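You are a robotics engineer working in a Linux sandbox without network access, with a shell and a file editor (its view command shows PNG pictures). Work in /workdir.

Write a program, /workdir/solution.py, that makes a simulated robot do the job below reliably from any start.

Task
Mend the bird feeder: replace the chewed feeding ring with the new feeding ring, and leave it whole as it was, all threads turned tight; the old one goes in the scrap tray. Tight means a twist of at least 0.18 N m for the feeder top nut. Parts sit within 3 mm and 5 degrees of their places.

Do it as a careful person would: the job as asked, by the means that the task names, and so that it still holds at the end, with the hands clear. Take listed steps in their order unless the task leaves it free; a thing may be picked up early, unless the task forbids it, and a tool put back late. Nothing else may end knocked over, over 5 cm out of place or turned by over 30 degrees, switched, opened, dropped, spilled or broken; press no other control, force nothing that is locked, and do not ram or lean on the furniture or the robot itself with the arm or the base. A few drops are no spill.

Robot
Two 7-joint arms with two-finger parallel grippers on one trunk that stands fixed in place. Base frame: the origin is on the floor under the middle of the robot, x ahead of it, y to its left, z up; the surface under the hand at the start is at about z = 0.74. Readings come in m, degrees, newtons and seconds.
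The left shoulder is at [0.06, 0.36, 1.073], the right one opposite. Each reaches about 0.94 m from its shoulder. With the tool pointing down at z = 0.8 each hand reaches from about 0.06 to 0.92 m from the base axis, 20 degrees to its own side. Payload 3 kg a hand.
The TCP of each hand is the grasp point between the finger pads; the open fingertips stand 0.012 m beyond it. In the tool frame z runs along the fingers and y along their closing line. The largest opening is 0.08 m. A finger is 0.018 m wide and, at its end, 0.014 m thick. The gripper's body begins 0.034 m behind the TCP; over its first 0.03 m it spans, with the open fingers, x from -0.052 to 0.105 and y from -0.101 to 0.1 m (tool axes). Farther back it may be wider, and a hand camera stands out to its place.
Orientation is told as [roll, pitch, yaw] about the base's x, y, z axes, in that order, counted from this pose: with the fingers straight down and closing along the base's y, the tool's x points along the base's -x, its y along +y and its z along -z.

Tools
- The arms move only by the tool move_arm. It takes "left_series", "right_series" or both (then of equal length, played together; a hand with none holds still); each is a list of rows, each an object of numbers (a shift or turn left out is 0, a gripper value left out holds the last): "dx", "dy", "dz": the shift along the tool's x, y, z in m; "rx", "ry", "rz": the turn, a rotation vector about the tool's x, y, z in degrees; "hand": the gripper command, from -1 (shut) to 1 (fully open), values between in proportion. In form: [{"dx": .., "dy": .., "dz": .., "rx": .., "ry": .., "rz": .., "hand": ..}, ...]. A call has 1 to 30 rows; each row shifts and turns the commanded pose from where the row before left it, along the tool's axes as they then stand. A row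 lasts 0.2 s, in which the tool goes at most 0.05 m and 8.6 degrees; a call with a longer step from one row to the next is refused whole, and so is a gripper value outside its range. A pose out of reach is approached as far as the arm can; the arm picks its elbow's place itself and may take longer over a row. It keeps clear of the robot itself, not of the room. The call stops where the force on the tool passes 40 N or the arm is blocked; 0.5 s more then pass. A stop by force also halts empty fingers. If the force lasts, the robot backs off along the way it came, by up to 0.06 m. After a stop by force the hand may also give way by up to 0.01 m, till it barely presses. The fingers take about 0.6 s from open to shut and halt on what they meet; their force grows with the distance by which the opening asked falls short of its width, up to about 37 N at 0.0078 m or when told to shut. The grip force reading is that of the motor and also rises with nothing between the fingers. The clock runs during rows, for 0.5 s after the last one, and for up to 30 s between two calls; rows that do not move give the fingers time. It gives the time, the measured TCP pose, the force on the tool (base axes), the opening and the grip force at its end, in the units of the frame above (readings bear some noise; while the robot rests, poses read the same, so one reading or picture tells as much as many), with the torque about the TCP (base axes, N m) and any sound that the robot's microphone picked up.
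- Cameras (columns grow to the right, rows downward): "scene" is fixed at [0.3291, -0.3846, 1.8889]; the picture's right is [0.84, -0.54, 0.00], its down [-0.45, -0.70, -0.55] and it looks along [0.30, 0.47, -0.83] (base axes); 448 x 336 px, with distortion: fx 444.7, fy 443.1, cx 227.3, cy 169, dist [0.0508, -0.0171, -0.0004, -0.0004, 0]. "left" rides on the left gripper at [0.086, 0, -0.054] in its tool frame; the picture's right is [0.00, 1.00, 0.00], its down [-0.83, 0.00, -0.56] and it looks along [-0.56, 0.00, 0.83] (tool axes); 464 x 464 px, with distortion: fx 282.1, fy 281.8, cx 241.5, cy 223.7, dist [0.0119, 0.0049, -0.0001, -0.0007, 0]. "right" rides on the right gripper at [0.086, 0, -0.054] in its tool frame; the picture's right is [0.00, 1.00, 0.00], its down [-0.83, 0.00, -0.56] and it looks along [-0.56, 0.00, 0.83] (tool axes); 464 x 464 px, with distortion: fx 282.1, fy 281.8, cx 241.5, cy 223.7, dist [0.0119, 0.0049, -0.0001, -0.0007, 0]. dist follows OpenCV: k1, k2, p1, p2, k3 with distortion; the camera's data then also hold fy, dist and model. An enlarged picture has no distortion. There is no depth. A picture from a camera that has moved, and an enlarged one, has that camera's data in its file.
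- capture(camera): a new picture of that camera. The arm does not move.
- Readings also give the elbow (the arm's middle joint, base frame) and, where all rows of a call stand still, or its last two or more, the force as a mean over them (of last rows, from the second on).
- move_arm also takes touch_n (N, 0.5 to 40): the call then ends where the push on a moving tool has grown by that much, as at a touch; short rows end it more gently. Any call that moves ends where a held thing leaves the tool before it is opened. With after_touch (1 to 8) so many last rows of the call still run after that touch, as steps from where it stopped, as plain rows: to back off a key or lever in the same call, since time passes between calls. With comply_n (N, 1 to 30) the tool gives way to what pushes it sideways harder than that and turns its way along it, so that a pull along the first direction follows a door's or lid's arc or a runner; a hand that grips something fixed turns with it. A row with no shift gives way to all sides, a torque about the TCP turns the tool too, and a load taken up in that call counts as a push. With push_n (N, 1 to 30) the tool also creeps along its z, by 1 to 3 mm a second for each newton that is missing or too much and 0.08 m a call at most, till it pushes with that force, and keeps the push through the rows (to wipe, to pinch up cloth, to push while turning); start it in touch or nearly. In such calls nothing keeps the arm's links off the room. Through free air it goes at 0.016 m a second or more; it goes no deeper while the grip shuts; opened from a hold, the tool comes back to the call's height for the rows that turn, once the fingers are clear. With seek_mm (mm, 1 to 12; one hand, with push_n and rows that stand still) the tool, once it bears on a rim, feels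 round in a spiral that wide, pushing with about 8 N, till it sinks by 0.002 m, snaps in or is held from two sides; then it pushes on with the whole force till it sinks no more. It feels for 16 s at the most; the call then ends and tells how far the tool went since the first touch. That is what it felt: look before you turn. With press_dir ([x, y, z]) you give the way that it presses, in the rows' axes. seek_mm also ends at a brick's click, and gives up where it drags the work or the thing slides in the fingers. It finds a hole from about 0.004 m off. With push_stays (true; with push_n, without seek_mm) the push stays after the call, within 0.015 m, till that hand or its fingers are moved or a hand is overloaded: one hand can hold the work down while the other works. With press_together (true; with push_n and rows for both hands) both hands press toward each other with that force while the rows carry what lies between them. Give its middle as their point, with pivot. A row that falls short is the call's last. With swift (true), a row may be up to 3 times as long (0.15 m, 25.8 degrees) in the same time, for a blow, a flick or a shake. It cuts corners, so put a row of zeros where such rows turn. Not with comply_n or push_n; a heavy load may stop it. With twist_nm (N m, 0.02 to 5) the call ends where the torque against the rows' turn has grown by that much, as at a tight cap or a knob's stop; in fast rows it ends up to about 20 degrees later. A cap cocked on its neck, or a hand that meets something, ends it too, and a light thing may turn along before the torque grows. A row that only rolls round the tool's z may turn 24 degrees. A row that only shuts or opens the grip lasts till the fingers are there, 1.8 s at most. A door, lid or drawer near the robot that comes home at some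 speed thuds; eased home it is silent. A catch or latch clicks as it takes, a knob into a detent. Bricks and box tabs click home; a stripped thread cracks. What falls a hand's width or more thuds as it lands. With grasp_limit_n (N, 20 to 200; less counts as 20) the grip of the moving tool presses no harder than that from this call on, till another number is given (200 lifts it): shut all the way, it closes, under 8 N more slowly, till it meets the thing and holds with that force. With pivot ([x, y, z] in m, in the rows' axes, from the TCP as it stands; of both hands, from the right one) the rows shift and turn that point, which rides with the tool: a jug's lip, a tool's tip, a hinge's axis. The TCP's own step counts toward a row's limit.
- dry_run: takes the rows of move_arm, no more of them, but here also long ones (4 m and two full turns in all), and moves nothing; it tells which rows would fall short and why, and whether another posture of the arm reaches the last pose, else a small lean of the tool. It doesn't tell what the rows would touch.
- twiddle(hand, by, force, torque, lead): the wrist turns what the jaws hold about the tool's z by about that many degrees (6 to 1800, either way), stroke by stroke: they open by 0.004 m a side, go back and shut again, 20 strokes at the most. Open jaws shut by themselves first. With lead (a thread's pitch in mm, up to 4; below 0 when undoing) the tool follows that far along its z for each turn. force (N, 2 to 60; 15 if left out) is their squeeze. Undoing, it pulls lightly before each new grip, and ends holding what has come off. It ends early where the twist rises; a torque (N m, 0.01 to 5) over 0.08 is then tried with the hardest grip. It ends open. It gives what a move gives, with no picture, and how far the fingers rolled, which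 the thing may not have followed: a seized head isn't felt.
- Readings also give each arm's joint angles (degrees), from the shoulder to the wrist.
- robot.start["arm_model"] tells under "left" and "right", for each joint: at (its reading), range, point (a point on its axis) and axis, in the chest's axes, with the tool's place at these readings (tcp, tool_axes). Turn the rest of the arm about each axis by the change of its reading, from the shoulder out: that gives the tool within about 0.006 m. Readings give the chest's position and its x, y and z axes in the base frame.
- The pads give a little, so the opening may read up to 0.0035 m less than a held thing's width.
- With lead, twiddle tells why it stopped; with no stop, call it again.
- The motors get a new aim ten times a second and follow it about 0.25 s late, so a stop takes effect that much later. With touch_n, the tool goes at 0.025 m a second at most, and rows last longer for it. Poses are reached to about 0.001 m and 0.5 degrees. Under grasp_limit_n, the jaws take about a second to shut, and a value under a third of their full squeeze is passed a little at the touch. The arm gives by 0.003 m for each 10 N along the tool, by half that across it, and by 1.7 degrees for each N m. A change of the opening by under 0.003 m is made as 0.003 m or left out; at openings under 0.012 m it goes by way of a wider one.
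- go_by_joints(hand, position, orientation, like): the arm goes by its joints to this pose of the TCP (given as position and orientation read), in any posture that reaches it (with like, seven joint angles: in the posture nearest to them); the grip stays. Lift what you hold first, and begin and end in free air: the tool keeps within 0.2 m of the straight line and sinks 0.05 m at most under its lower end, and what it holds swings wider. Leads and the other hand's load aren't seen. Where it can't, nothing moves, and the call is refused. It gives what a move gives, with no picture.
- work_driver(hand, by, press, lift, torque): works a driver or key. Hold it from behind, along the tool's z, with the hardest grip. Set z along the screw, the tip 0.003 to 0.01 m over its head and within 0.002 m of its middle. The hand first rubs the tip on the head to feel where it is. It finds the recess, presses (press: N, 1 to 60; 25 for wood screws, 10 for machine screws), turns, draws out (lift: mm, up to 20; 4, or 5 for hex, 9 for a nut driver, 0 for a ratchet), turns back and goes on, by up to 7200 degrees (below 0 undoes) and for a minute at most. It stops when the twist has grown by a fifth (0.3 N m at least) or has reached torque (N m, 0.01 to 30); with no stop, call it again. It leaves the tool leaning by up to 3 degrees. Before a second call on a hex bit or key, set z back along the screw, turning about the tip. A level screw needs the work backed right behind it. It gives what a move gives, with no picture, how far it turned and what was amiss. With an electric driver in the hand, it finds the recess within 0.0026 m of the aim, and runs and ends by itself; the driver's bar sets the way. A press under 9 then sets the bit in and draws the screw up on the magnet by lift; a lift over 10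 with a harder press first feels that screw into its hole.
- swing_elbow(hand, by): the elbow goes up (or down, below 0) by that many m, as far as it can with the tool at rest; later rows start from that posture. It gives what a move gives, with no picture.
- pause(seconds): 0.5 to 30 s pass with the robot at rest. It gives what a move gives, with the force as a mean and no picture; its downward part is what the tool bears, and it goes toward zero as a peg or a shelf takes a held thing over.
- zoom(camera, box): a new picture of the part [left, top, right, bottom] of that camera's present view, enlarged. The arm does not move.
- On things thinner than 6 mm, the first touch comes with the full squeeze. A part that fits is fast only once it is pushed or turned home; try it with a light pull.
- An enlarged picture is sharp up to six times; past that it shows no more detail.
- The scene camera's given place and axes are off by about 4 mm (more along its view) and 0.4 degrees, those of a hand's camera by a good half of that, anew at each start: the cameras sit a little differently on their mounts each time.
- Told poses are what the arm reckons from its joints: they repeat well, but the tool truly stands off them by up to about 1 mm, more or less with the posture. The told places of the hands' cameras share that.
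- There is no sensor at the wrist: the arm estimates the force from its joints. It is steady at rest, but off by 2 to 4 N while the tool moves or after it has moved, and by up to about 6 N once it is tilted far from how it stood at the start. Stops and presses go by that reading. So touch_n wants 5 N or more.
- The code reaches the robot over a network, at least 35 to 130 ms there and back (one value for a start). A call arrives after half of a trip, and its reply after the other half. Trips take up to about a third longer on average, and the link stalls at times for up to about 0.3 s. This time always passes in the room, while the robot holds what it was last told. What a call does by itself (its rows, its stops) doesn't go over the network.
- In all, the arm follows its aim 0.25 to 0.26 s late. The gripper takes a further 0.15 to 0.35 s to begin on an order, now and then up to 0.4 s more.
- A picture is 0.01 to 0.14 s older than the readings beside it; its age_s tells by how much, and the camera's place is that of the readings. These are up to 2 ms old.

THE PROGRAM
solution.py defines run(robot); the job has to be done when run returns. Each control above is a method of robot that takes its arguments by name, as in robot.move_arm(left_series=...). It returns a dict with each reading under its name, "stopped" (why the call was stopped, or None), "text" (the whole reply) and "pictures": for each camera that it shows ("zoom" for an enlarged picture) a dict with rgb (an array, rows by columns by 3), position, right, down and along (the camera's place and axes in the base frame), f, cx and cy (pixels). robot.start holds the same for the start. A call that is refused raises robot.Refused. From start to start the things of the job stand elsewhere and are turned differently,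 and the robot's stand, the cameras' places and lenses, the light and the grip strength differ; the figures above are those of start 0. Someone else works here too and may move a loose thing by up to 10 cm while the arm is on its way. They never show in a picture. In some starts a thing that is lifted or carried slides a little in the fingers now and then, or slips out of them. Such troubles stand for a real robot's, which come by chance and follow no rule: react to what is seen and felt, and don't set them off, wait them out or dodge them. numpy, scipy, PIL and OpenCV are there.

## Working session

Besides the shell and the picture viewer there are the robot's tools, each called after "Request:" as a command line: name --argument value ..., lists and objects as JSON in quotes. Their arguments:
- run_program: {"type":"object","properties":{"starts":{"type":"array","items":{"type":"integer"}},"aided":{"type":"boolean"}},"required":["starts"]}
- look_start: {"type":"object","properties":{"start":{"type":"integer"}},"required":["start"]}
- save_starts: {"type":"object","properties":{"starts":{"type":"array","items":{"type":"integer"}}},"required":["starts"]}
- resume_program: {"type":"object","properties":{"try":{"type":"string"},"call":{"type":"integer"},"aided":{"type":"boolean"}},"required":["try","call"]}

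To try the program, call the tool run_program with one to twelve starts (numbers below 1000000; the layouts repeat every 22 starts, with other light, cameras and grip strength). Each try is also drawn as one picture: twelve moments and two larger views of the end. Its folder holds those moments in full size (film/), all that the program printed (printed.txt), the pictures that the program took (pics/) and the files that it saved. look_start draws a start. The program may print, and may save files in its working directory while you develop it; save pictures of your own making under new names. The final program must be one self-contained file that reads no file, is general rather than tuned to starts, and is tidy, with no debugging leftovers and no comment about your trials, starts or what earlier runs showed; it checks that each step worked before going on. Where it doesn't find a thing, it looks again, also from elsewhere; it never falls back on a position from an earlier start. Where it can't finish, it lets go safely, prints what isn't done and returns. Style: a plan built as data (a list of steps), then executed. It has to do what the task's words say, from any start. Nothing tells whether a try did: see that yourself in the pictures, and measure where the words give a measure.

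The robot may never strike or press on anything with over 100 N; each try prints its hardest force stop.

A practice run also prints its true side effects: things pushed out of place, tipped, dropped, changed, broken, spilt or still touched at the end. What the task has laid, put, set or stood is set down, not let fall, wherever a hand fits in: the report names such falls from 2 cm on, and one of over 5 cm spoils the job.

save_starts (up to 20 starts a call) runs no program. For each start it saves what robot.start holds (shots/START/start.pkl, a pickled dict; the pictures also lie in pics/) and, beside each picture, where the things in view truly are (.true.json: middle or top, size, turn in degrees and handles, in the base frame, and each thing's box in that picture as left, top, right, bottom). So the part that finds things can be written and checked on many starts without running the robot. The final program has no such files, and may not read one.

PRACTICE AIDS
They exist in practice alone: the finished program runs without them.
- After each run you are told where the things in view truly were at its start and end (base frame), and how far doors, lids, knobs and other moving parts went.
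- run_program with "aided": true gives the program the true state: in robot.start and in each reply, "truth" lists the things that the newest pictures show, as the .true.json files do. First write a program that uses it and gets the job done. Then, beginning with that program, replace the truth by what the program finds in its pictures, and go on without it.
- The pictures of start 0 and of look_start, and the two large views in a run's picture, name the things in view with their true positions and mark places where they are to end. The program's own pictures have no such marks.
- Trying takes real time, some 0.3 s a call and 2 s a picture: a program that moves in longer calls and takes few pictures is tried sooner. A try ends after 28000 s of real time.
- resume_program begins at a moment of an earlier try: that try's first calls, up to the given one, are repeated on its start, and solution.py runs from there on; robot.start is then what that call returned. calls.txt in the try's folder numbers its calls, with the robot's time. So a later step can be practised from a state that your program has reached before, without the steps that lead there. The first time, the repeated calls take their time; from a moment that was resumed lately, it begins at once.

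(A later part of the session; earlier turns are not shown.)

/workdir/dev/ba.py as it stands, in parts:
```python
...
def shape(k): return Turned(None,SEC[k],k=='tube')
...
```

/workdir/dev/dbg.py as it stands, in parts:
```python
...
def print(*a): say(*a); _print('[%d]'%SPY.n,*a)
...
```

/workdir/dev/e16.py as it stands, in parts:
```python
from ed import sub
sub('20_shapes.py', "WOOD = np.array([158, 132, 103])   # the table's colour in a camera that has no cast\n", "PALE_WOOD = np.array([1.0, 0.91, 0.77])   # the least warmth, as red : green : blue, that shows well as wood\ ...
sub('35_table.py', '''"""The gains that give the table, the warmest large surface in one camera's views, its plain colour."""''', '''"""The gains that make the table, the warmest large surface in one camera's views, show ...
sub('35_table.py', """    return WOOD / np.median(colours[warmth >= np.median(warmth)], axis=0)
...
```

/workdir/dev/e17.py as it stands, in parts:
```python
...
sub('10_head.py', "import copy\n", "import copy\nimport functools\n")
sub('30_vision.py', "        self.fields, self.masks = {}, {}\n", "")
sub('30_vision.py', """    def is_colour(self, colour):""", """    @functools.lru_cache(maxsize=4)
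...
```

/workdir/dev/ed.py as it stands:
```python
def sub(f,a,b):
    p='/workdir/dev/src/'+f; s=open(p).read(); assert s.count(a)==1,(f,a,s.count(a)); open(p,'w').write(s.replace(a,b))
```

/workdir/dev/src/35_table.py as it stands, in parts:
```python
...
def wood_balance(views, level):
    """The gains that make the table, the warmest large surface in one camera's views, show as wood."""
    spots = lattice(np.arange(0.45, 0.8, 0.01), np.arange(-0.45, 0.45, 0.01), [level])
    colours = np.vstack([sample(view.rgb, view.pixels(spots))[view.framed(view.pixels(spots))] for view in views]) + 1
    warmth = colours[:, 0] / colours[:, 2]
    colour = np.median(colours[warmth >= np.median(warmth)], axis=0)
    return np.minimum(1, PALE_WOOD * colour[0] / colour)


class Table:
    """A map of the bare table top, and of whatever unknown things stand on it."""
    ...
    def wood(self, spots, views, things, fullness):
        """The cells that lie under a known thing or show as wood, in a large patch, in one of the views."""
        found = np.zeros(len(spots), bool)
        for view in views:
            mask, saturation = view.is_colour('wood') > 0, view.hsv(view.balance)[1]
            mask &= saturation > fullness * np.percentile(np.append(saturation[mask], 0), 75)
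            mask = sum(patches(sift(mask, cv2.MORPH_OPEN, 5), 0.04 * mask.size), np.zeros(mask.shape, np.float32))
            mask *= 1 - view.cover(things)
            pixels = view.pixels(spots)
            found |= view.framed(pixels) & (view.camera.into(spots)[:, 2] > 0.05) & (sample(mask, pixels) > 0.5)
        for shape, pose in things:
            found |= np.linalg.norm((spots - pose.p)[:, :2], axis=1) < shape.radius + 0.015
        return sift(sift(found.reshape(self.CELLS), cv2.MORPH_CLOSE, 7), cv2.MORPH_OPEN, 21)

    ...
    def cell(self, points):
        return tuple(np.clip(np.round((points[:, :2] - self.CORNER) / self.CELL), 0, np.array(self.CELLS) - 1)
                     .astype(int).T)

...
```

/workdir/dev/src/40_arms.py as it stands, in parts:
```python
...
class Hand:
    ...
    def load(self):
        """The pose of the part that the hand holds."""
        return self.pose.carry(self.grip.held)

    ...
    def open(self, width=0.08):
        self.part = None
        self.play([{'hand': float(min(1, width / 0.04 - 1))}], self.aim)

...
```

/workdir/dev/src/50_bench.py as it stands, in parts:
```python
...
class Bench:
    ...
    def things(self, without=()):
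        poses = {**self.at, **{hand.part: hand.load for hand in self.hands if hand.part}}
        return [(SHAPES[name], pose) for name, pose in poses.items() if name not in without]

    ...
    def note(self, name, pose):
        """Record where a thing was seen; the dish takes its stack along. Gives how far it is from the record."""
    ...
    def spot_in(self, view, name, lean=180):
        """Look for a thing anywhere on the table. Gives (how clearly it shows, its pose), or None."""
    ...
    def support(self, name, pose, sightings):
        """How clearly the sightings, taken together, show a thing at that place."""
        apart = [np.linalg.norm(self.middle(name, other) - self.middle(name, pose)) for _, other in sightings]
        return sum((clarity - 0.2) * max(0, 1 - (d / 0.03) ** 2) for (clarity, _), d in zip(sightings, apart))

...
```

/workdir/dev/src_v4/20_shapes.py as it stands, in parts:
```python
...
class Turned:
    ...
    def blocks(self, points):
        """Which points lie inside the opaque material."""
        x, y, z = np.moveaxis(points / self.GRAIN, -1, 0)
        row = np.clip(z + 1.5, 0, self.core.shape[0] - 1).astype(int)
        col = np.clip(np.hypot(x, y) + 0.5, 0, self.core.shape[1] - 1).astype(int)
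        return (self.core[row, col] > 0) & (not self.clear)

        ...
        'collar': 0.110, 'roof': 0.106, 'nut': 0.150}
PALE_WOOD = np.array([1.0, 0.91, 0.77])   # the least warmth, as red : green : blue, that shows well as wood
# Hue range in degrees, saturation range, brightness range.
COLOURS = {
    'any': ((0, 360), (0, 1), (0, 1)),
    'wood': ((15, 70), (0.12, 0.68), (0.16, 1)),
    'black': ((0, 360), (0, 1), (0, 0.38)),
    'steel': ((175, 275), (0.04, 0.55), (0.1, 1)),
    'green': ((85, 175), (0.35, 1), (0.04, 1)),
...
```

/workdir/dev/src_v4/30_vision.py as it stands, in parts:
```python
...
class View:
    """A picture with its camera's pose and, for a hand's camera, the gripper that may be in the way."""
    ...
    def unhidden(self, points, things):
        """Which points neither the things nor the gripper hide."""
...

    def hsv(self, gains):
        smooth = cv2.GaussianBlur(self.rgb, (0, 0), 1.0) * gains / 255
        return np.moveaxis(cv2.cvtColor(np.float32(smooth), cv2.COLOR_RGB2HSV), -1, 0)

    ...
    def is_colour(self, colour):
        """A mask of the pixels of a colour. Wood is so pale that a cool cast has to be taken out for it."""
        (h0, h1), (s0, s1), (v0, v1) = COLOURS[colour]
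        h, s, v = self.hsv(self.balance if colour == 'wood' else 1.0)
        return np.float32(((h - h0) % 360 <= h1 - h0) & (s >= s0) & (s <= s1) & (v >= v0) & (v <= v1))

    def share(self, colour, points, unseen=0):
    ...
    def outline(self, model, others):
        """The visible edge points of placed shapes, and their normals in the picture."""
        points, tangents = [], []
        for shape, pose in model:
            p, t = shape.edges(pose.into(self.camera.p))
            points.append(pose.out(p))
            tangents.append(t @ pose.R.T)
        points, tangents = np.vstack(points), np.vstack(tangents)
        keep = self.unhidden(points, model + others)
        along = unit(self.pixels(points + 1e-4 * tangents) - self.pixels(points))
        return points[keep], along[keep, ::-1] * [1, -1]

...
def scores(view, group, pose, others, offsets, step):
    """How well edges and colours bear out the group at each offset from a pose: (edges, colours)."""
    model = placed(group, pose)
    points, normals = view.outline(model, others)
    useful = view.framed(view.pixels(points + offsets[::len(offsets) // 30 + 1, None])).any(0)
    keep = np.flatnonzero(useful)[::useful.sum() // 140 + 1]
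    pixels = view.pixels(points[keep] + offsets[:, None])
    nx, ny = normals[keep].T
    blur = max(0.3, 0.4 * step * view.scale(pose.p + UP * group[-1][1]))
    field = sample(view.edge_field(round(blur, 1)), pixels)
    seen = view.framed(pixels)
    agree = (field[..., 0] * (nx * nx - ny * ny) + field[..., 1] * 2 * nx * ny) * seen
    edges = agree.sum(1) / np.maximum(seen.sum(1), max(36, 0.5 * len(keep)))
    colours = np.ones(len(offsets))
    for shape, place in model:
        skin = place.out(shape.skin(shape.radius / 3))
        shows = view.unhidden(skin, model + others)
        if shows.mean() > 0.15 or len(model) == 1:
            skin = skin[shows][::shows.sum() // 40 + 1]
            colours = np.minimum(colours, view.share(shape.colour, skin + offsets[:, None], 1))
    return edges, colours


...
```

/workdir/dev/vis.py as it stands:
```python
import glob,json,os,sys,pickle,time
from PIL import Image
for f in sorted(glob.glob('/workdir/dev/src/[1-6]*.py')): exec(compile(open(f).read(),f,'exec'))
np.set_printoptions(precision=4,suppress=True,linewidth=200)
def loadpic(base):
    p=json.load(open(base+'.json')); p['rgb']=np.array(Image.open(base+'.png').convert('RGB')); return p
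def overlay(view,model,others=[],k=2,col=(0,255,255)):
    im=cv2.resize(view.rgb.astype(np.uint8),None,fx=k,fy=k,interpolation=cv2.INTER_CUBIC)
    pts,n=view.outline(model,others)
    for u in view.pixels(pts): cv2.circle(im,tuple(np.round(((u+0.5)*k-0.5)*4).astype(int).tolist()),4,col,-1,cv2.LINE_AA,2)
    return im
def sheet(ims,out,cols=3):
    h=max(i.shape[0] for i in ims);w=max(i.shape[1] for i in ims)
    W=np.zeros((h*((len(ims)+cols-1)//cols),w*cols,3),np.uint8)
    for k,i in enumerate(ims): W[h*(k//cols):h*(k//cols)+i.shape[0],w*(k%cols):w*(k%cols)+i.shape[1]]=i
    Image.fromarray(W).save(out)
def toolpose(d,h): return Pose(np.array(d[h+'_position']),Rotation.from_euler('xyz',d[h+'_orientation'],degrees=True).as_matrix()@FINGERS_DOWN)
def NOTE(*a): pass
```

```bash
cd /workdir/dev; cp -r src src_v5; cat > t33.py <<'E'
import collections
from vis import *
rows={(r[0],r[1]):r for r in pickle.load(open('casts2.pkl','rb'))}
out=pickle.load(open('cols.pkl','rb'))
def to(ref,c): g=np.array(ref)/c; return g/g[1]
def hsv(px,g): return cv2.cvtColor(np.float32(px*g/255)[None],cv2.COLOR_RGB2HSV)[0]
R=collections.defaultdict(list)
for n,side,key,colour,px in out:
    R[colour,key].append((n,hsv(px,to([1,.842,.663],rows[n,side][3]))))
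for key in sorted(R):
    if len(R[key])<=15: continue
    med=np.array([np.median(x,axis=0) for n,x in R[key]])
    print('%-11s %-42s'%key,len(med),'h',np.percentile(med[:,0],[0,5,50,95,100]).round(0),'s',np.percentile(med[:,1],[0,5,50,95,100]).round(2),'v',np.percentile(med[:,2],[0,5,50,95,100]).round(2))
key=('pale green','dish@take the tube off')
for lo,slo in ((60,.1),(50,.1),(45,.1),(50,.06),(45,.05)):
    sh=[(np.mean((x[:,0]>=lo)&(x[:,0]<=185)&(x[:,1]>=slo)&(x[:,1]<=.75)&(x[:,2]>.08)),n) for n,x in R[key]]
    print(lo,slo,sorted(sh)[:4],np.median([s for s,n in sh]))
E
python t33.py
```

```text
black       dish@take the chewed ring off              75 h [198. 204. 207. 213. 215.] s [0.13 0.15 0.25 0.36 0.46] v [0.09 0.12 0.16 0.23 0.26]
black       dish@take the collar off                   75 h [187. 201. 208. 213. 215.] s [0.08 0.11 0.18 0.28 0.37] v [0.12 0.13 0.17 0.22 0.26]
black       dish@take the tube off                     77 h [196. 203. 208. 212. 218.] s [0.14 0.14 0.23 0.32 0.36] v [0.1  0.12 0.17 0.22 0.25]
brass       dish@unscrew the nut                       75 h [32. 33. 37. 42. 45.] s [0.5  0.52 0.59 0.67 0.71] v [0.32 0.38 0.5  0.66 0.79]
brass       nut@check the feeder                       58 h [34. 35. 40. 45. 48.] s [0.48 0.49 0.56 0.66 0.7 ] v [0.34 0.38 0.47 0.65 0.74]
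brass       nut@put the nut aside                      75 h [35. 36. 37. 41. 45.] s [0.45 0.49 0.61 0.69 0.72] v [0.31 0.39 0.5  0.66 0.72]
brass       nut@screw the nut on tight                 73 h [35. 35. 37. 41. 43.] s [0.49 0.51 0.61 0.69 0.72] v [0.32 0.38 0.5  0.68 0.74]
brass       nut@unscrew the nut                        75 h [33. 34. 37. 42. 44.] s [0.53 0.55 0.62 0.69 0.7 ] v [0.32 0.36 0.48 0.63 0.69]
copper      dish@take the roof off                     75 h [23. 24. 25. 29. 31.] s [0.52 0.56 0.61 0.65 0.66] v [0.34 0.45 0.58 0.75 0.86]
copper      dish@unscrew the nut                       75 h [24. 24. 25. 29. 31.] s [0.53 0.57 0.62 0.66 0.67] v [0.36 0.42 0.55 0.75 0.83]
copper      roof@check the feeder                      58 h [24. 24. 25. 27. 28.] s [0.54 0.56 0.6  0.64 0.65] v [0.38 0.4  0.54 0.75 0.78]
copper      roof@put the roof on                       73 h [23. 23. 25. 28. 31.] s [0.52 0.56 0.61 0.66 0.67] v [0.36 0.45 0.57 0.76 0.8 ]
copper      roof@screw the nut on tight                73 h [21. 22. 23. 26. 31.] s [0.57 0.58 0.62 0.67 0.72] v [0.36 0.39 0.49 0.64 0.66]
copper      roof@take the roof off                     75 h [23. 24. 25. 29. 30.] s [0.5  0.54 0.58 0.62 0.63] v [0.34 0.44 0.58 0.77 0.91]
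copper      roof@unscrew the nut                       75 h [23. 24. 27. 33. 34.] s [0.41 0.5  0.59 0.66 0.69] v [0.34 0.37 0.5  0.62 0.68]
green       new ring@get the new ring ready            18 h [106. 108. 121. 131. 135.] s [0.5  0.5  0.58 0.68 0.69] v [0.2  0.21 0.32 0.42 0.42]
green       new ring@put the new ring on               74 h [ 90. 104. 129. 136. 138.] s [0.43 0.53 0.64 0.69 0.73] v [0.16 0.2  0.28 0.4  0.44]
green       new ring@put the tube on                   73 h [132. 136. 139. 142. 144.] s [0.56 0.63 0.7  0.77 0.78] v [0.16 0.17 0.26 0.34 0.36]
pale green  dish@take the chewed ring off              75 h [123. 130. 143. 155. 162.] s [0.21 0.24 0.3  0.38 0.41] v [0.14 0.2  0.29 0.38 0.42]
pale green  dish@take the tube off                     77 h [130. 138. 157. 178. 204.] s [0.16 0.17 0.23 0.28 0.31] v [0.18 0.26 0.39 0.51 0.62]
pale green  old ring@put the chewed ring in the scrap tray 73 h [ 94. 101. 113. 128. 138.] s [0.27 0.28 0.3  0.33 0.36] v [0.19 0.27 0.33 0.46 0.57]
pale green  old ring@take the chewed ring off          75 h [131. 136. 147. 156. 158.] s [0.26 0.29 0.34 0.4  0.41] v [0.13 0.15 0.26 0.37 0.39]
red         collar@put the collar on                   73 h [346. 351. 355. 357. 358.] s [0.47 0.49 0.54 0.6  0.61] v [0.46 0.54 0.69 0.82 0.85]
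red         collar@take the collar off                 75 h [349. 350. 353. 356. 358.] s [0.46 0.48 0.53 0.6  0.63] v [0.52 0.55 0.66 0.84 0.96]
red         dish@take the collar off                   75 h [348. 350. 353. 356. 358.] s [0.46 0.46 0.52 0.59 0.61] v [0.49 0.55 0.68 0.81 0.93]
steel       tray@put the chewed ring in the scrap tray 72 h [205. 211. 216. 222. 224.] s [0.05 0.1  0.18 0.25 0.27] v [0.39 0.4  0.52 0.7  0.8 ]
60 0.1 [(np.float64(0.2857142857142857), 159), (np.float64(0.336283185840708), 146), (np.float64(0.3482142857142857), 92), (np.float64(0.3783783783783784), 109)] 0.5309734513274337
50 0.1 [(np.float64(0.2857142857142857), 159), (np.float64(0.3482142857142857), 92), (np.float64(0.3805309734513274), 117), (np.float64(0.38738738738738737), 109)] 0.5309734513274337
45 0.1 [(np.float64(0.2857142857142857), 159), (np.float64(0.3482142857142857), 92), (np.float64(0.3805309734513274), 117), (np.float64(0.39285714285714285), 119)] 0.5309734513274337
50 0.06 [(np.float64(0.2857142857142857), 159), (np.float64(0.3482142857142857), 92), (np.float64(0.3893805309734513), 117), (np.float64(0.40707964601769914), 136)] 0.5575221238938053
45 0.05 [(np.float64(0.2857142857142857), 159), (np.float64(0.3482142857142857), 92), (np.float64(0.3893805309734513), 117), (np.float64(0.40707964601769914), 136)] 0.5641025641025641
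```

```bash
cd /workdir/dev; cat >> t33.py <<'E'
print()
for hi,slo in ((185,.1),(200,.1),(210,.1),(220,.1),(230,.08)):
    sh=[(round(float(np.mean((x[:,0]>=60)&(x[:,0]<=hi)&(x[:,1]>=slo)&(x[:,1]<=.75)&(x[:,2]>.08))),2),n) for n,x in R[key]]
    print(hi,slo,sorted(sh)[:4],np.median([s for s,n in sh]))
for n,side,k,colour,px in out:
    if n==159 and (colour,k)==key:
        print(k,rows[n,side][3],to([1,.842,.663],rows[n,side][3]),len(px)); 
        for g in (1.0,to([1,.842,.663],rows[n,side][3])):
            x=hsv(px,g); print(np.percentile(x,[5,25,50,75,95],axis=0).T.round(2))
E
python t33.py | tail -28
```

```text
red         collar@take the collar off                 75 h [349. 350. 353. 356. 358.] s [0.46 0.48 0.53 0.6  0.63] v [0.52 0.55 0.66 0.84 0.96]
red         dish@take the collar off                   75 h [348. 350. 353. 356. 358.] s [0.46 0.46 0.52 0.59 0.61] v [0.49 0.55 0.68 0.81 0.93]
steel       tray@put the chewed ring in the scrap tray 72 h [205. 211. 216. 222. 224.] s [0.05 0.1  0.18 0.25 0.27] v [0.39 0.4  0.52 0.7  0.8 ]
60 0.1 [(np.float64(0.2857142857142857), 159), (np.float64(0.336283185840708), 146), (np.float64(0.3482142857142857), 92), (np.float64(0.3783783783783784), 109)] 0.5309734513274337
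50 0.1 [(np.float64(0.2857142857142857), 159), (np.float64(0.3482142857142857), 92), (np.float64(0.3805309734513274), 117), (np.float64(0.38738738738738737), 109)] 0.5309734513274337
45 0.1 [(np.float64(0.2857142857142857), 159), (np.float64(0.3482142857142857), 92), (np.float64(0.3805309734513274), 117), (np.float64(0.39285714285714285), 119)] 0.5309734513274337
50 0.06 [(np.float64(0.2857142857142857), 159), (np.float64(0.3482142857142857), 92), (np.float64(0.3893805309734513), 117), (np.float64(0.40707964601769914), 136)] 0.5575221238938053
45 0.05 [(np.float64(0.2857142857142857), 159), (np.float64(0.3482142857142857), 92), (np.float64(0.3893805309734513), 117), (np.float64(0.40707964601769914), 136)] 0.5641025641025641

185 0.1 [(0.29, 159), (0.34, 146), (0.35, 92), (0.38, 109)] 0.53
200 0.1 [(0.38, 159), (0.41, 146), (0.46, 119), (0.51, 109)] 0.67
210 0.1 [(0.48, 146), (0.54, 107), (0.59, 129), (0.65, 123)] 0.81
220 0.1 [(0.49, 146), (0.54, 107), (0.59, 129), (0.65, 138)] 0.83
230 0.08 [(0.55, 146), (0.6, 107), (0.64, 129), (0.66, 138)] 0.85
dish@take the tube off [175.0977 103.5386  64.1841] [0.7023 1.     1.2702] 112
[[15.88 18.82 22.08 33.75 57.93]
 [ 0.26  0.31  0.34  0.36  0.46]
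 [ 0.15  0.2   0.41  0.47  0.69]]
[[115.18 162.67 204.47 210.94 220.15]
 [  0.11   0.16   0.2    0.24   0.29]
 [  0.12   0.17   0.36   0.42   0.65]]
dish@take the tube off [175.0977 103.5386  64.1841] [0.7023 1.     1.2702] 116
[[18.92 31.66 48.81 60.05 66.86]
 [ 0.26  0.3   0.34  0.42  0.62]
 [ 0.05  0.32  0.52  0.59  0.74]]
[[ 82.79 128.99 152.48 178.08 209.96]
 [  0.15   0.24   0.27   0.31   0.42]
 [  0.04   0.28   0.48   0.56   0.69]]
```

```bash
cd /workdir/dev; cat > e19.py <<'E'
from ed import sub
sub('20_shapes.py', '''        """Which points lie inside the opaque material."""''', '''        """Which points lie inside the material."""''')
sub('20_shapes.py', "        return (self.core[row, col] > 0) & (not self.clear)", "        return self.core[row, col] > 0")
sub('20_shapes.py', "PALE_WOOD = np.array([1.0, 0.91, 0.77])   # the least warmth, as red : green : blue, that shows well as wood",
    "WOOD = np.array([1.0, 0.84, 0.66])   # the table top in white light, as red : green : blue")
sub('30_vision.py', '''    def hsv(self, gains):
        smooth = cv2.GaussianBlur(self.rgb, (0, 0), 1.0) * gains / 255
''', '''    def hsv(self):
        smooth = cv2.GaussianBlur(self.rgb, (0, 0), 1.0) * self.balance / 255
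''')
sub('30_vision.py', '''        """A mask of the pixels of a colour. Wood is so pale that a cool cast has to be taken out for it."""
        (h0, h1), (s0, s1), (v0, v1) = COLOURS[colour]
        h, s, v = self.hsv(self.balance if colour == 'wood' else 1.0)
        return np.float32(((h - h0) % 360 <= h1 - h0) & (s >= s0) & (s <= s1) & (v >= v0) & (v <= v1))
''', '''        """A mask of the pixels of a colour."""
        (h0, h1), (s0, s1), (v0, v1) = COLOURS[colour]
        h, s, v = self.hsv()
        return np.float32(((h - h0) % 360 <= h1 - h0) & (s >= s0) & (s <= s1) & (v >= v0) & (np.minimum(v, 1) <= v1))
''')
sub('30_vision.py', "        keep = self.unhidden(points, model + others)\n", "        keep = self.unhidden(points, [(shape, pose) for shape, pose in model + others if not shape.clear])\n")
sub('30_vision.py', "        shows = view.unhidden(skin, model + others)\n", "        shows = view.unhidden(skin, model + others)   # what shows through the tube is tinted, and so left out\n")
sub('35_table.py', '''    """The gains that make the table, the warmest large surface in one camera's views, show as wood."""''',
 '''    """The gains that take the colour cast out of one camera's views, going by the table: the warmest large surface."""''')
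sub('35_table.py', '''    colour = np.median(colours[warmth >= np.median(warmth)], axis=0)
    return np.minimum(1, PALE_WOOD * colour[0] / colour)
''', '''    gains = WOOD / np.median(colours[warmth >= np.median(warmth)], axis=0)
    return gains / gains[1]
''')
sub('35_table.py', "view.hsv(view.balance)[1]", "view.hsv()[1]")
E
python e19.py; python - <<'E'
import pickle,numpy as np
rows=pickle.load(open('/workdir/dev/casts2.pkl','rb'))
G=np.array([np.array([1,.84,.66])/r[3] for r in rows]); G/=G[:,1:2]
print(np.percentile(G,[0,1,5,50,95,99,100],axis=0).round(2))
D=pickle.load(open('/workdir/dev/casts.pkl','rb')); print(len(D), D[159])
S=pickle.load(open('/workdir/dev/surveys.pkl','rb')); print(len(S), sorted(S), S[max(S)])
E
```

```text
[[0.7  1.   0.85]
 [0.89 1.   0.89]
 [0.92 1.   0.92]
 [1.   1.   1.  ]
 [1.07 1.   1.09]
 [1.12 1.   1.11]
 [1.19 1.   1.27]]
145 ('/workdir/runs/060_start159/pics', ['/workdir/runs/060_start159/pics/000_left', '/workdir/runs/060_start159/pics/016_left', '/workdir/runs/060_start159/pics/019_left', '/workdir/runs/060_start159/pics/021_left', '/workdir/runs/060_start159/pics/023_left'], ['/workdir/runs/060_start159/pics/000_right', '/workdir/runs/060_start159/pics/006_right', '/workdir/runs/060_start159/pics/008_right', '/workdir/runs/060_start159/pics/010_right', '/workdir/runs/060_start159/pics/013_right'])
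90 [0, 1, 2, 3, 4, 5, 6, 7, 8, 9, 10, 11, 12, 13, 14, 15, 16, 17, 18, 19, 20, 21, 22, 23, 24, 25, 26, 27, 28, 29, 30, 31, 33, 34, 36, 37, 38, 44, 45, 46, 47, 48, 49, 50, 51, 53, 54, 57, 58, 62, 66, 67, 68, 69, 72, 73, 74, 76, 77, 78, 79, 81, 82, 83, 84, 85, 86, 87, 88, 89, 90, 91, 92, 93, 94, 95, 96, 97, 98, 99, 100, 101, 102, 103, 104, 105, 106, 107, 108, 109] ('/workdir/runs/053_start109', ['/workdir/runs/053_start109/pics/006_right.json', '/workdir/runs/053_start109/pics/008_right.json', '/workdir/runs/053_start109/pics/010_right.json', '/workdir/runs/053_start109/pics/013_right.json', '/workdir/runs/053_start109/pics/016_left.json', '/workdir/runs/053_start109/pics/019_left.json', '/workdir/runs/053_start109/pics/021_left.json', '/workdir/runs/053_start109/pics/023_left.json', '/workdir/runs/053_start109/pics/026_scene.json'])
```

```bash
cd /workdir/dev; cat > t34.py <<'E'
"""survey on saved pictures, all starts"""
import re
from vis import *
D=pickle.load(open('casts.pkl','rb'))
def truth_of(n):
    T={}
    for f in glob.glob(f'/workdir/shots/{n%22}/pics/*.true.json'):
        j=json.load(open(f)); 
        for t in (j if isinstance(j,list) else j.get('things',j)): T[t['name']]=t
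    return T
class B(Bench):
    def __init__(s): s.level=0.74; s.table=None; s.hands=[]; s.at={}; s.stack=['dish', 'rod', 'old ring', 'tube', 'collar', 'roof', 'nut']
k,m=map(int,sys.argv[1:3]); maps={}
for n,(d,L,R) in ([(n,D[n]) for n in map(int,sys.argv[3:])] or sorted(D.items(),reverse=True)[k::m]):
    T=truth_of(n); views=[View(loadpic(f)) for f in R[1:5]+L[1:5]]; bal=[]
    if len(views)<8: print(n,'few'); continue
    for vs in (views[:4],views[4:8]):
        g=wood_balance(vs,0.74); bal.append(np.round(g,2))
        for v in vs: v.balance=g
    sc=[f for f in sorted(glob.glob(d+'/*_scene.json')) if '/000_' not in f][:1]
    if sc:
        views.append(View(loadpic(sc[0][:-5]))); views[-1].balance=wood_balance(views[-1:],0.74); bal.append(np.round(views[-1].balance,2))
    b=B(); b.table=Table(0.74,views[:8],[]); out=[str(n)]
    for name,tn in (('dish','bird feeder dish'),('new ring','new feeding ring'),('tray','scrap tray')):
        c=np.array(T[tn]['centre'])
        for lean in (0,180):
            S=[s for s in (b.spot_in(v,name,lean) for v in views) if s]
            if any(b.support(name,p,S)>0.7 for _,p in S): break
        if not S: out.append(name+' NONE'); continue
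        p=max(S,key=lambda s:b.support(name,s[1],S))[1]; b.note(name,p)
        false=[round(b.support(name,s[1],S),2) for s in S if np.linalg.norm((s[1].p-c)[:2])>0.025]
        out.append(f'{name} {np.linalg.norm((p.p-c)[:2]*1000):.0f} {b.support(name,p,S):.2f} f {max(false+[0])}')
    t=Table(0.74,views[:8],b.things()); im=np.zeros((*t.CELLS,3),np.uint8); im[t.to_edge>0]=(200,160,90); im[t.to_unknown<=0]=(255,0,0)
    for s,p in b.things(): cv2.circle(im,tuple(int(v[0]) for v in t.cell(p.p[None])[::-1]),int(s.radius/t.CELL),(255,255,255))
    maps[n]=np.ascontiguousarray(im[::-1,::-1])
    print(' | '.join(out),*bal,flush=True)
    pickle.dump(maps,open(f'maps{k}.pkl','wb'))
E
export OMP_NUM_THREADS=1; (timeout 570 python t34.py 0 2 > a.txt 2>&1 & timeout 570 python t34.py 1 2 > b.txt 2>&1; wait); sort -n a.txt b.txt
```

```text
119 | dish 79 2.90 f 2.9 | new ring 167 1.72 f 1.72 | tray 4 2.59 f 0 [1.05 1.   0.97] [1.   1.   0.97] [0.97 1.   1.  ]
120 | dish 5 2.76 f 0.21 | new ring 5 2.35 f 0.23 | tray 6 2.19 f 0 [1.06 1.   0.93] [1.05 1.   0.9 ] [1.22 1.   0.76]
121 | dish 4 3.22 f 0 | new ring 2 2.97 f 0.13 | tray 2 3.19 f 0 [1.06 1.   0.95] [0.98 1.   0.99] [1.06 1.   0.95]
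122 | dish 7 3.79 f 0.33 | new ring 7 3.53 f 0 | tray 7 1.84 f 0 [0.95 1.   1.08] [0.92 1.   1.09] [0.93 1.   1.07]
123 | dish 3 3.04 f 0.3 | new ring 2 2.43 f 0 | tray 2 1.94 f 0 [1.06 1.   0.9 ] [0.99 1.   0.94] [1.19 1.   0.74]
125 | dish 1 2.83 f 0 | new ring 3 2.90 f 0 | tray 2 3.07 f 0 [1.04 1.   0.96] [1.04 1.   0.94] [1.03 1.   0.99]
126 | dish 1 2.83 f 0 | new ring 3 2.35 f 0 | tray 4 2.59 f 0 [1.   1.   0.97] [0.96 1.   1.03] [0.99 1.   0.99]
127 | dish 3 2.93 f 0.15 | new ring 6 2.82 f 0 | tray 6 2.56 f 0 [0.94 1.   1.03] [0.95 1.   1.04] [0.99 1.   1.  ]
128 | dish 3 2.99 f 0 | new ring 3 2.40 f 0 | tray 5 2.50 f 0 [1.04 1.   0.95] [0.97 1.   1.01] [1.04 1.   0.96]
129 | dish 4 2.43 f 0 | new ring 4 2.33 f 0 | tray 6 3.39 f 0 [1.06 1.   0.92] [1.03 1.   0.95] [1.02 1.   0.97]
130 | dish 3 3.36 f 0 | new ring 4 2.79 f 0 | tray 5 3.18 f 0 [1.04 1.   0.97] [1.01 1.   0.99] [1.   1.   0.99]
131 | dish 2 3.38 f 0.22 | new ring 0 2.98 f 0 | tray 3 1.95 f 0 [1.01 1.   0.95] [0.97 1.   0.97] [1.01 1.   0.95]
132 | dish 4 3.05 f 0.2 | new ring 4 1.72 f 0 | tray 5 2.95 f 0 [1.05 1.   0.98] [1.03 1.   1.03] [1.01 1.   1.03]
133 | dish 2 2.20 f 0 | new ring 3 3.35 f 0 | tray 6 3.17 f 0 [0.96 1.   1.02] [1.   1.   0.97] [0.97 1.   0.99]
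134 | dish 3 2.73 f 0.27 | new ring 5 2.17 f 0 | tray 4 2.13 f 1.11 [1.06 1.   0.95] [1.02 1.   1.01] [1.05 1.   0.99]
135 | dish 2 3.43 f 0.16 | new ring 4 2.70 f 0.16 | tray 1 3.38 f 0 [0.99 1.   1.01] [1.02 1.   1.  ] [1.08 1.   0.89]
136 | dish 5 1.81 f 0 | new ring 6 0.93 f 0 | tray 9 2.77 f 0 [1.   1.   0.97] [0.95 1.   1.04] [1.03 1.   0.95]
137 | dish 5 2.41 f 0.31 | new ring 7 1.22 f 0 | tray 4 3.59 f 0 [1.   1.   1.06] [0.89 1.   1.11] [0.94 1.   1.07]
138 | dish 4 2.47 f 0 | new ring 1 2.29 f 0.21 | tray 4 2.47 f 0 [1. 1. 1.] [1.03 1.   0.98] [1.15 1.   0.78]
139 | dish 4 2.51 f 0 | new ring 3 2.59 f 0 | tray 5 2.55 f 0 [1.03 1.   0.97] [0.86 1.   1.08] [1.04 1.   0.94]
140 | dish 2 3.11 f 0 | new ring 3 3.05 f 0 | tray 4 3.39 f 0 [1.04 1.   0.95] [1.01 1.   0.97] [1.03 1.   0.96]
141 | dish 62 3.01 f 3.01 | new ring 142 2.02 f 2.02 | tray 3 2.58 f 0 [1.03 1.   0.96] [0.99 1.   0.98] [1.08 1.   0.92]
142 | dish 4 3.22 f 0.18 | new ring 3 2.99 f 0 | tray 2 3.19 f 0 [1.03 1.   0.98] [1.   1.   1.02] [0.98 1.   1.02]
143 | dish 3 3.52 f 0 | new ring 0 2.93 f 0 | tray 4 3.16 f 0 [1.01 1.   0.97] [1.   1.   0.98] [1.05 1.   0.95]
144 | dish 2 3.59 f 0.27 | new ring 3 3.37 f 0 | tray 9 2.73 f 0 [1.01 1.   1.  ] [0.99 1.   1.  ] [0.96 1.   1.02]
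145 | dish 2 3.35 f 0.22 | new ring 2 2.97 f 0 | tray 5 2.72 f 0 [0.96 1.   1.01] [0.95 1.   1.02] [1.01 1.   0.97]
146 | dish 4 2.26 f 0.23 | new ring 7 1.18 f 0.14 | tray 4 3.15 f 0 [1.   1.   1.03] [0.96 1.   1.04] [0.98 1.   1.  ]
147 | dish 2 3.01 f 0 | new ring 1 3.04 f 0 | tray 1 2.56 f 0 [1.01 1.   0.97] [1.   1.   0.99] [1.04 1.   0.95]
148 | dish 2 2.08 f 0 | new ring 1 2.54 f 0 | tray 4 2.56 f 0 [0.95 1.   1.05] [0.96 1.   1.01] [0.95 1.   1.02]
149 | dish 2 2.89 f 0.37 | new ring 3 2.36 f 0 | tray 7 2.49 f 0 [1.01 1.   1.01] [1.04 1.   0.96] [1.08 1.   0.94]
150 | dish 3 3.32 f 0 | new ring 6 2.74 f 0 | tray 2 2.56 f 0 [1.   1.   1.02] [0.93 1.   1.04] [0.96 1.   0.99]
151 | dish 3 2.31 f 0 | new ring 4 2.20 f 0 | tray 2 3.97 f 0 [1.03 1.   0.95] [0.98 1.   1.01] [1.01 1.   0.96]
152 | dish 1 3.15 f 0 | new ring 3 2.76 f 0 | tray 10 1.22 f 0 [1.04 1.   0.95] [1.08 1.   0.92] [1.06 1.   0.93]
153 | dish 3 3.30 f 0 | new ring 4 2.94 f 0 | tray 2 1.92 f 0 [1.05 1.   1.01] [1.01 1.   1.03] [1.1  1.   0.98]
154 | dish 4 2.90 f 0.31 | new ring 8 1.72 f 0 | tray 8 3.14 f 0 [1.15 1.   0.97] [0.98 1.   1.08] [0.98 1.   1.07]
155 | dish 3 2.21 f 0 | new ring 2 3.13 f 0 | tray 5 2.97 f 0 [0.98 1.   1.01] [0.96 1.   1.04] [0.99 1.   1.01]
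156 | dish 4 2.55 f 0.19 | new ring 4 2.28 f 0 | tray 3 3.63 f 0 [1.01 1.   1.03] [0.95 1.   1.08] [0.96 1.   1.03]
157 | dish 2 3.42 f 0 | new ring 3 2.61 f 0 | tray 2 3.85 f 0 [1.06 1.   0.92] [1.03 1.   0.96] [1.07 1.   0.92]
158 | dish 5 2.11 f 0 | new ring 6 0.79 f 0 | tray 4 3.02 f 0 [1.02 1.   0.97] [0.96 1.   1.03] [1.   1.   0.98]
159 | dish 1 1.89 f 0 | new ring 7 1.65 f 0 | tray 2 3.60 f 0 [0.96 1.   1.04] [0.7  1.   1.27] [0.97 1.   1.05]
160 | dish 4 2.46 f 0 | new ring 4 2.33 f 0.28 | tray 4 2.65 f 0 [0.91 1.   1.05] [0.92 1.   1.04] [0.96 1.   1.01]
161 | dish 1 2.56 f 0 | new ring 0 2.56 f 0 | tray 5 1.74 f 0 [1.04 1.   0.92] [0.97 1.   0.98] [1.04 1.   0.93]
162 | dish 4 2.79 f 0 | new ring 4 2.28 f 0 | tray 9 3.23 f 1.97 [0.99 1.   0.98] [1.01 1.   0.96] [1.07 1.   0.92]
163 | dish 92 2.55 f 2.55 | new ring 199 1.48 f 1.48 | tray 6 2.70 f 0 [1.01 1.   1.03] [0.95 1.   1.06] [1.01 1.   1.02]
164 | dish 4 3.15 f 0.24 | new ring 3 2.99 f 0 | tray 1 2.65 f 0 [0.97 1.   1.  ] [0.95 1.   1.  ] [0.98 1.   0.97]
165 | dish 2 3.56 f 0 | new ring 4 2.91 f 0 | tray 1 3.15 f 0 [1.03 1.   1.01] [0.97 1.   1.06] [1.05 1.   0.99]
```

```bash
cd /workdir/dev; cat > t35.py <<'E'
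from vis import *
D=pickle.load(open('casts.pkl','rb')); ims=[]
for n in (120,123,138,159):
    f=[f for f in sorted(glob.glob(D[n][0]+'/*_scene.json')) if '/000_' not in f][0]
    v=View(loadpic(f[:-5])); g=wood_balance([v],0.74)
    ims+=[v.rgb.astype(np.uint8),np.clip(v.rgb*g,0,255).astype(np.uint8)]
sheet(ims,'s.png',4)
E
python t35.py
```

```text
(no output)
```

View /workdir/dev/s.png

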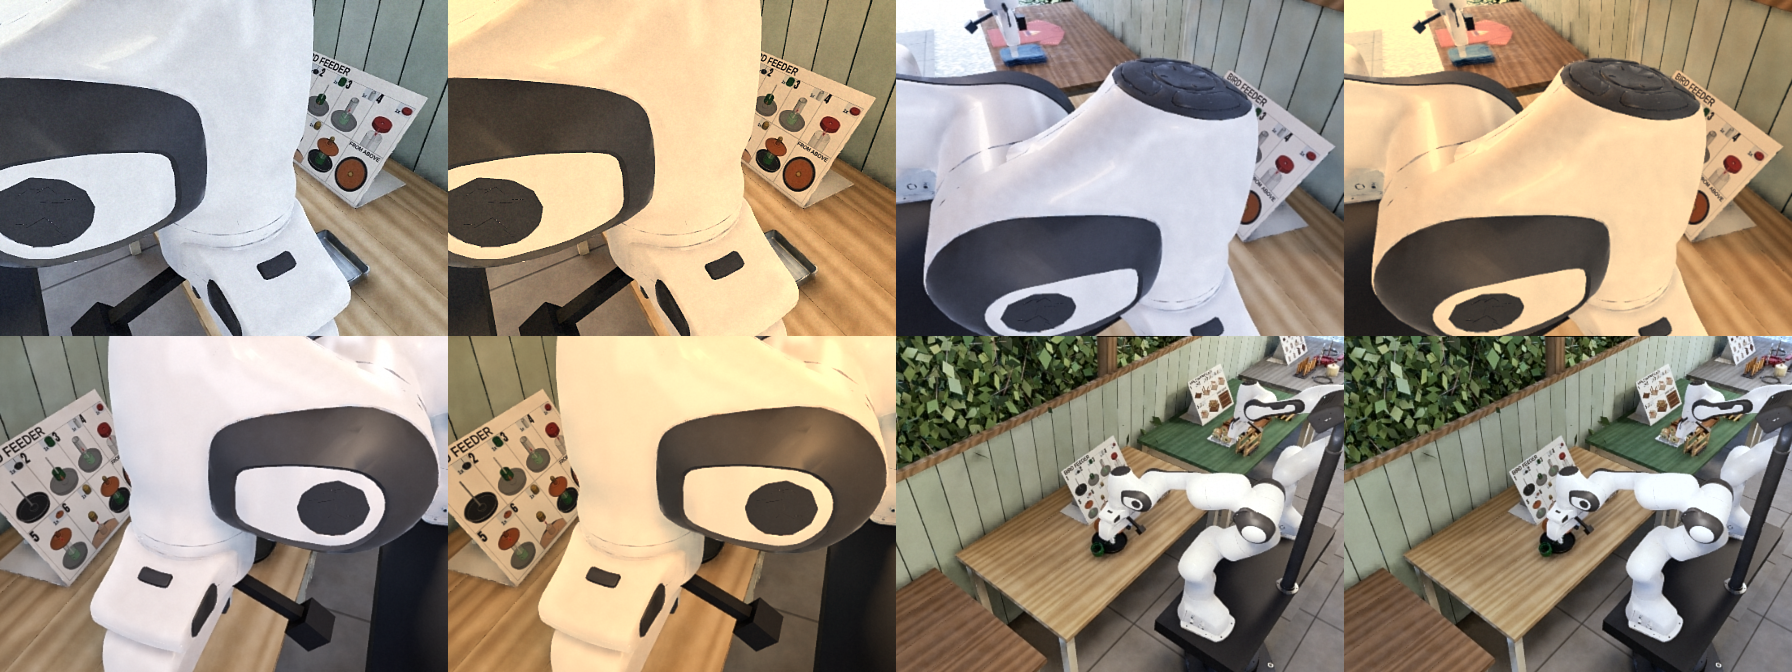

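```bash
cd /workdir/dev; cp maps0.pkl mapsA0.pkl; cp maps1.pkl mapsA1.pkl; cp a.txt aA.txt; cp b.txt bA.txt
sed -i "s/; views\[-1\].balance=wood_balance(views\[-1:\],0.74); bal.append(np.round(views\[-1\].balance,2))//" t34.py
python - <<'E'
import pickle
D=pickle.load(open('/workdir/dev/casts.pkl','rb')); ns=[n for n in sorted(D,reverse=True) if n<119]
open('/tmp/n0','w').write(' '.join(map(str,ns[0::2]))); open('/tmp/n1','w').write(' '.join(map(str,ns[1::2])))
E
export OMP_NUM_THREADS=1; (python t34.py 0 2 $(cat /tmp/n0) > a.txt 2>&1 & python t34.py 1 2 $(cat /tmp/n1) > b.txt 2>&1; wait); sort -n a.txt b.txt
```

```text
Still running in the background as job /tmp/bash_jobs.1000/1f5338df4aeb (pid 16000).
```

```bash
cd /workdir/dev; sort -n a.txt b.txt | python -c "
import sys,re
for l in sys.stdin:
    m=re.findall(r'(dish|new ring|tray) (\d+) (\S+) f (\S+)',l)
    if len(m)<3 or any(int(e)>12 or float(s)<1.3 or float(f)>0.6 for _,e,s,f in m): print(l.strip())
"; cat a.txt b.txt | wc -l
python - <<'E'
import pickle,numpy as np,cv2
from PIL import Image
M={}
for f in ('maps0','maps1','mapsA0','mapsA1'): M.update(pickle.load(open(f'/workdir/dev/{f}.pkl','rb')))
ns=sorted(M,key=lambda n:(n%22,n)); cols=12
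ims=[]
for n in ns:
    im=cv2.resize(M[n],None,fx=.5,fy=.5,interpolation=cv2.INTER_AREA); cv2.putText(im,str(n),(2,12),0,.45,(255,255,255)); ims.append(im)
h,w=ims[0].shape[:2]; W=np.zeros((h*((len(ims)+cols-1)//cols),w*cols,3),np.uint8)
for k,i in enumerate(ims): W[h*(k//cols):h*(k//cols+1),w*(k%cols):w*(k%cols+1)]=i
Image.fromarray(W).save('/workdir/dev/s.png'); print(W.shape)
E
```

```text
4 | dish 2 2.16 f 0 | new ring 10 0.90 f 0 | tray 1 0.72 f 0 [1.05 1.   0.93] [1.02 1.   0.98]
9 | dish 13 2.97 f 0 | new ring 28 2.29 f 2.29 | tray 1 3.13 f 0 [0.99 1.   1.07] [0.94 1.   1.15]
14 | dish 1 1.72 f 0.35 | new ring 9 1.25 f 0.24 | tray 3 3.19 f 0 [1.06 1.   0.94] [1.03 1.   0.94]
25 | dish 3 3.31 f 0 | new ring 2 2.53 f 0.89 | tray 11 3.21 f 0 [1.   1.   0.98] [0.97 1.   1.  ]
26 | dish 3 2.20 f 0.91 | new ring 10 0.88 f 0 | tray 2 2.42 f 0 [1.01 1.   1.  ] [0.96 1.   1.05]
31 | dish 82 2.83 f 2.83 | new ring 182 1.21 f 1.21 | tray 3 2.54 f 0 [1.04 1.   0.96] [1.03 1.   0.97]
36 | dish 3 2.13 f 0.26 | new ring 6 0.96 f 0 | tray 3 3.12 f 0 [0.98 1.   0.99] [0.96 1.   1.  ]
48 | dish 2 1.99 f 0.81 | new ring 9 1.01 f 0 | tray 2 2.92 f 0 [1. 1. 1.] [0.96 1.   1.08]
49 | dish 2 2.43 f 0.31 | new ring 7 1.24 f 0 | tray 2 3.91 f 0 [1.03 1.   0.98] [0.91 1.   1.05]
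53 | dish 44 3.13 f 3.13 | new ring 90 1.65 f 1.65 | tray 5 1.50 f 0 [1.1  1.   0.88] [1.   1.   0.93]
58 | dish 20 1.54 f 0 | new ring 38 1.50 f 1.5 | tray 4 1.26 f 0 [1.12 1.   0.87] [1.07 1.   0.9 ]
77 | dish 3 3.32 f 0 | new ring 1 2.44 f 0 | tray 2 2.92 f 1.47 [1.   1.   0.97] [0.92 1.   1.03]
91 | dish 1 3.74 f 0 | new ring 3 2.74 f 0.16 | tray 27 0.60 f 0.6 [1.12 1.   0.93] [1.06 1.   0.94]
92 | dish 4 1.51 f 0.4 | new ring 11 0.72 f 0 | tray 3 2.63 f 0 [1.   1.   0.95] [0.97 1.   0.98]
93 | dish 3 1.80 f 0 | new ring 3 1.09 f 0 | tray 5 3.20 f 0 [0.98 1.   1.  ] [0.93 1.   1.06]
97 | dish 70 2.89 f 2.89 | new ring 152 1.88 f 1.88 | tray 3 3.02 f 0 [1.05 1.   0.98] [0.95 1.   1.04]
102 | dish 13 2.09 f 0.38 | new ring 23 1.29 f 1.21 | tray 3 3.05 f 0 [1.03 1.   0.98] [0.97 1.   1.05]
114 | dish 4 2.09 f 0 | new ring 8 0.85 f 0.25 | tray 2 2.59 f 0 [1.04 1.   0.95] [0.97 1.   1.  ]
99
(1300, 1860, 3)
```

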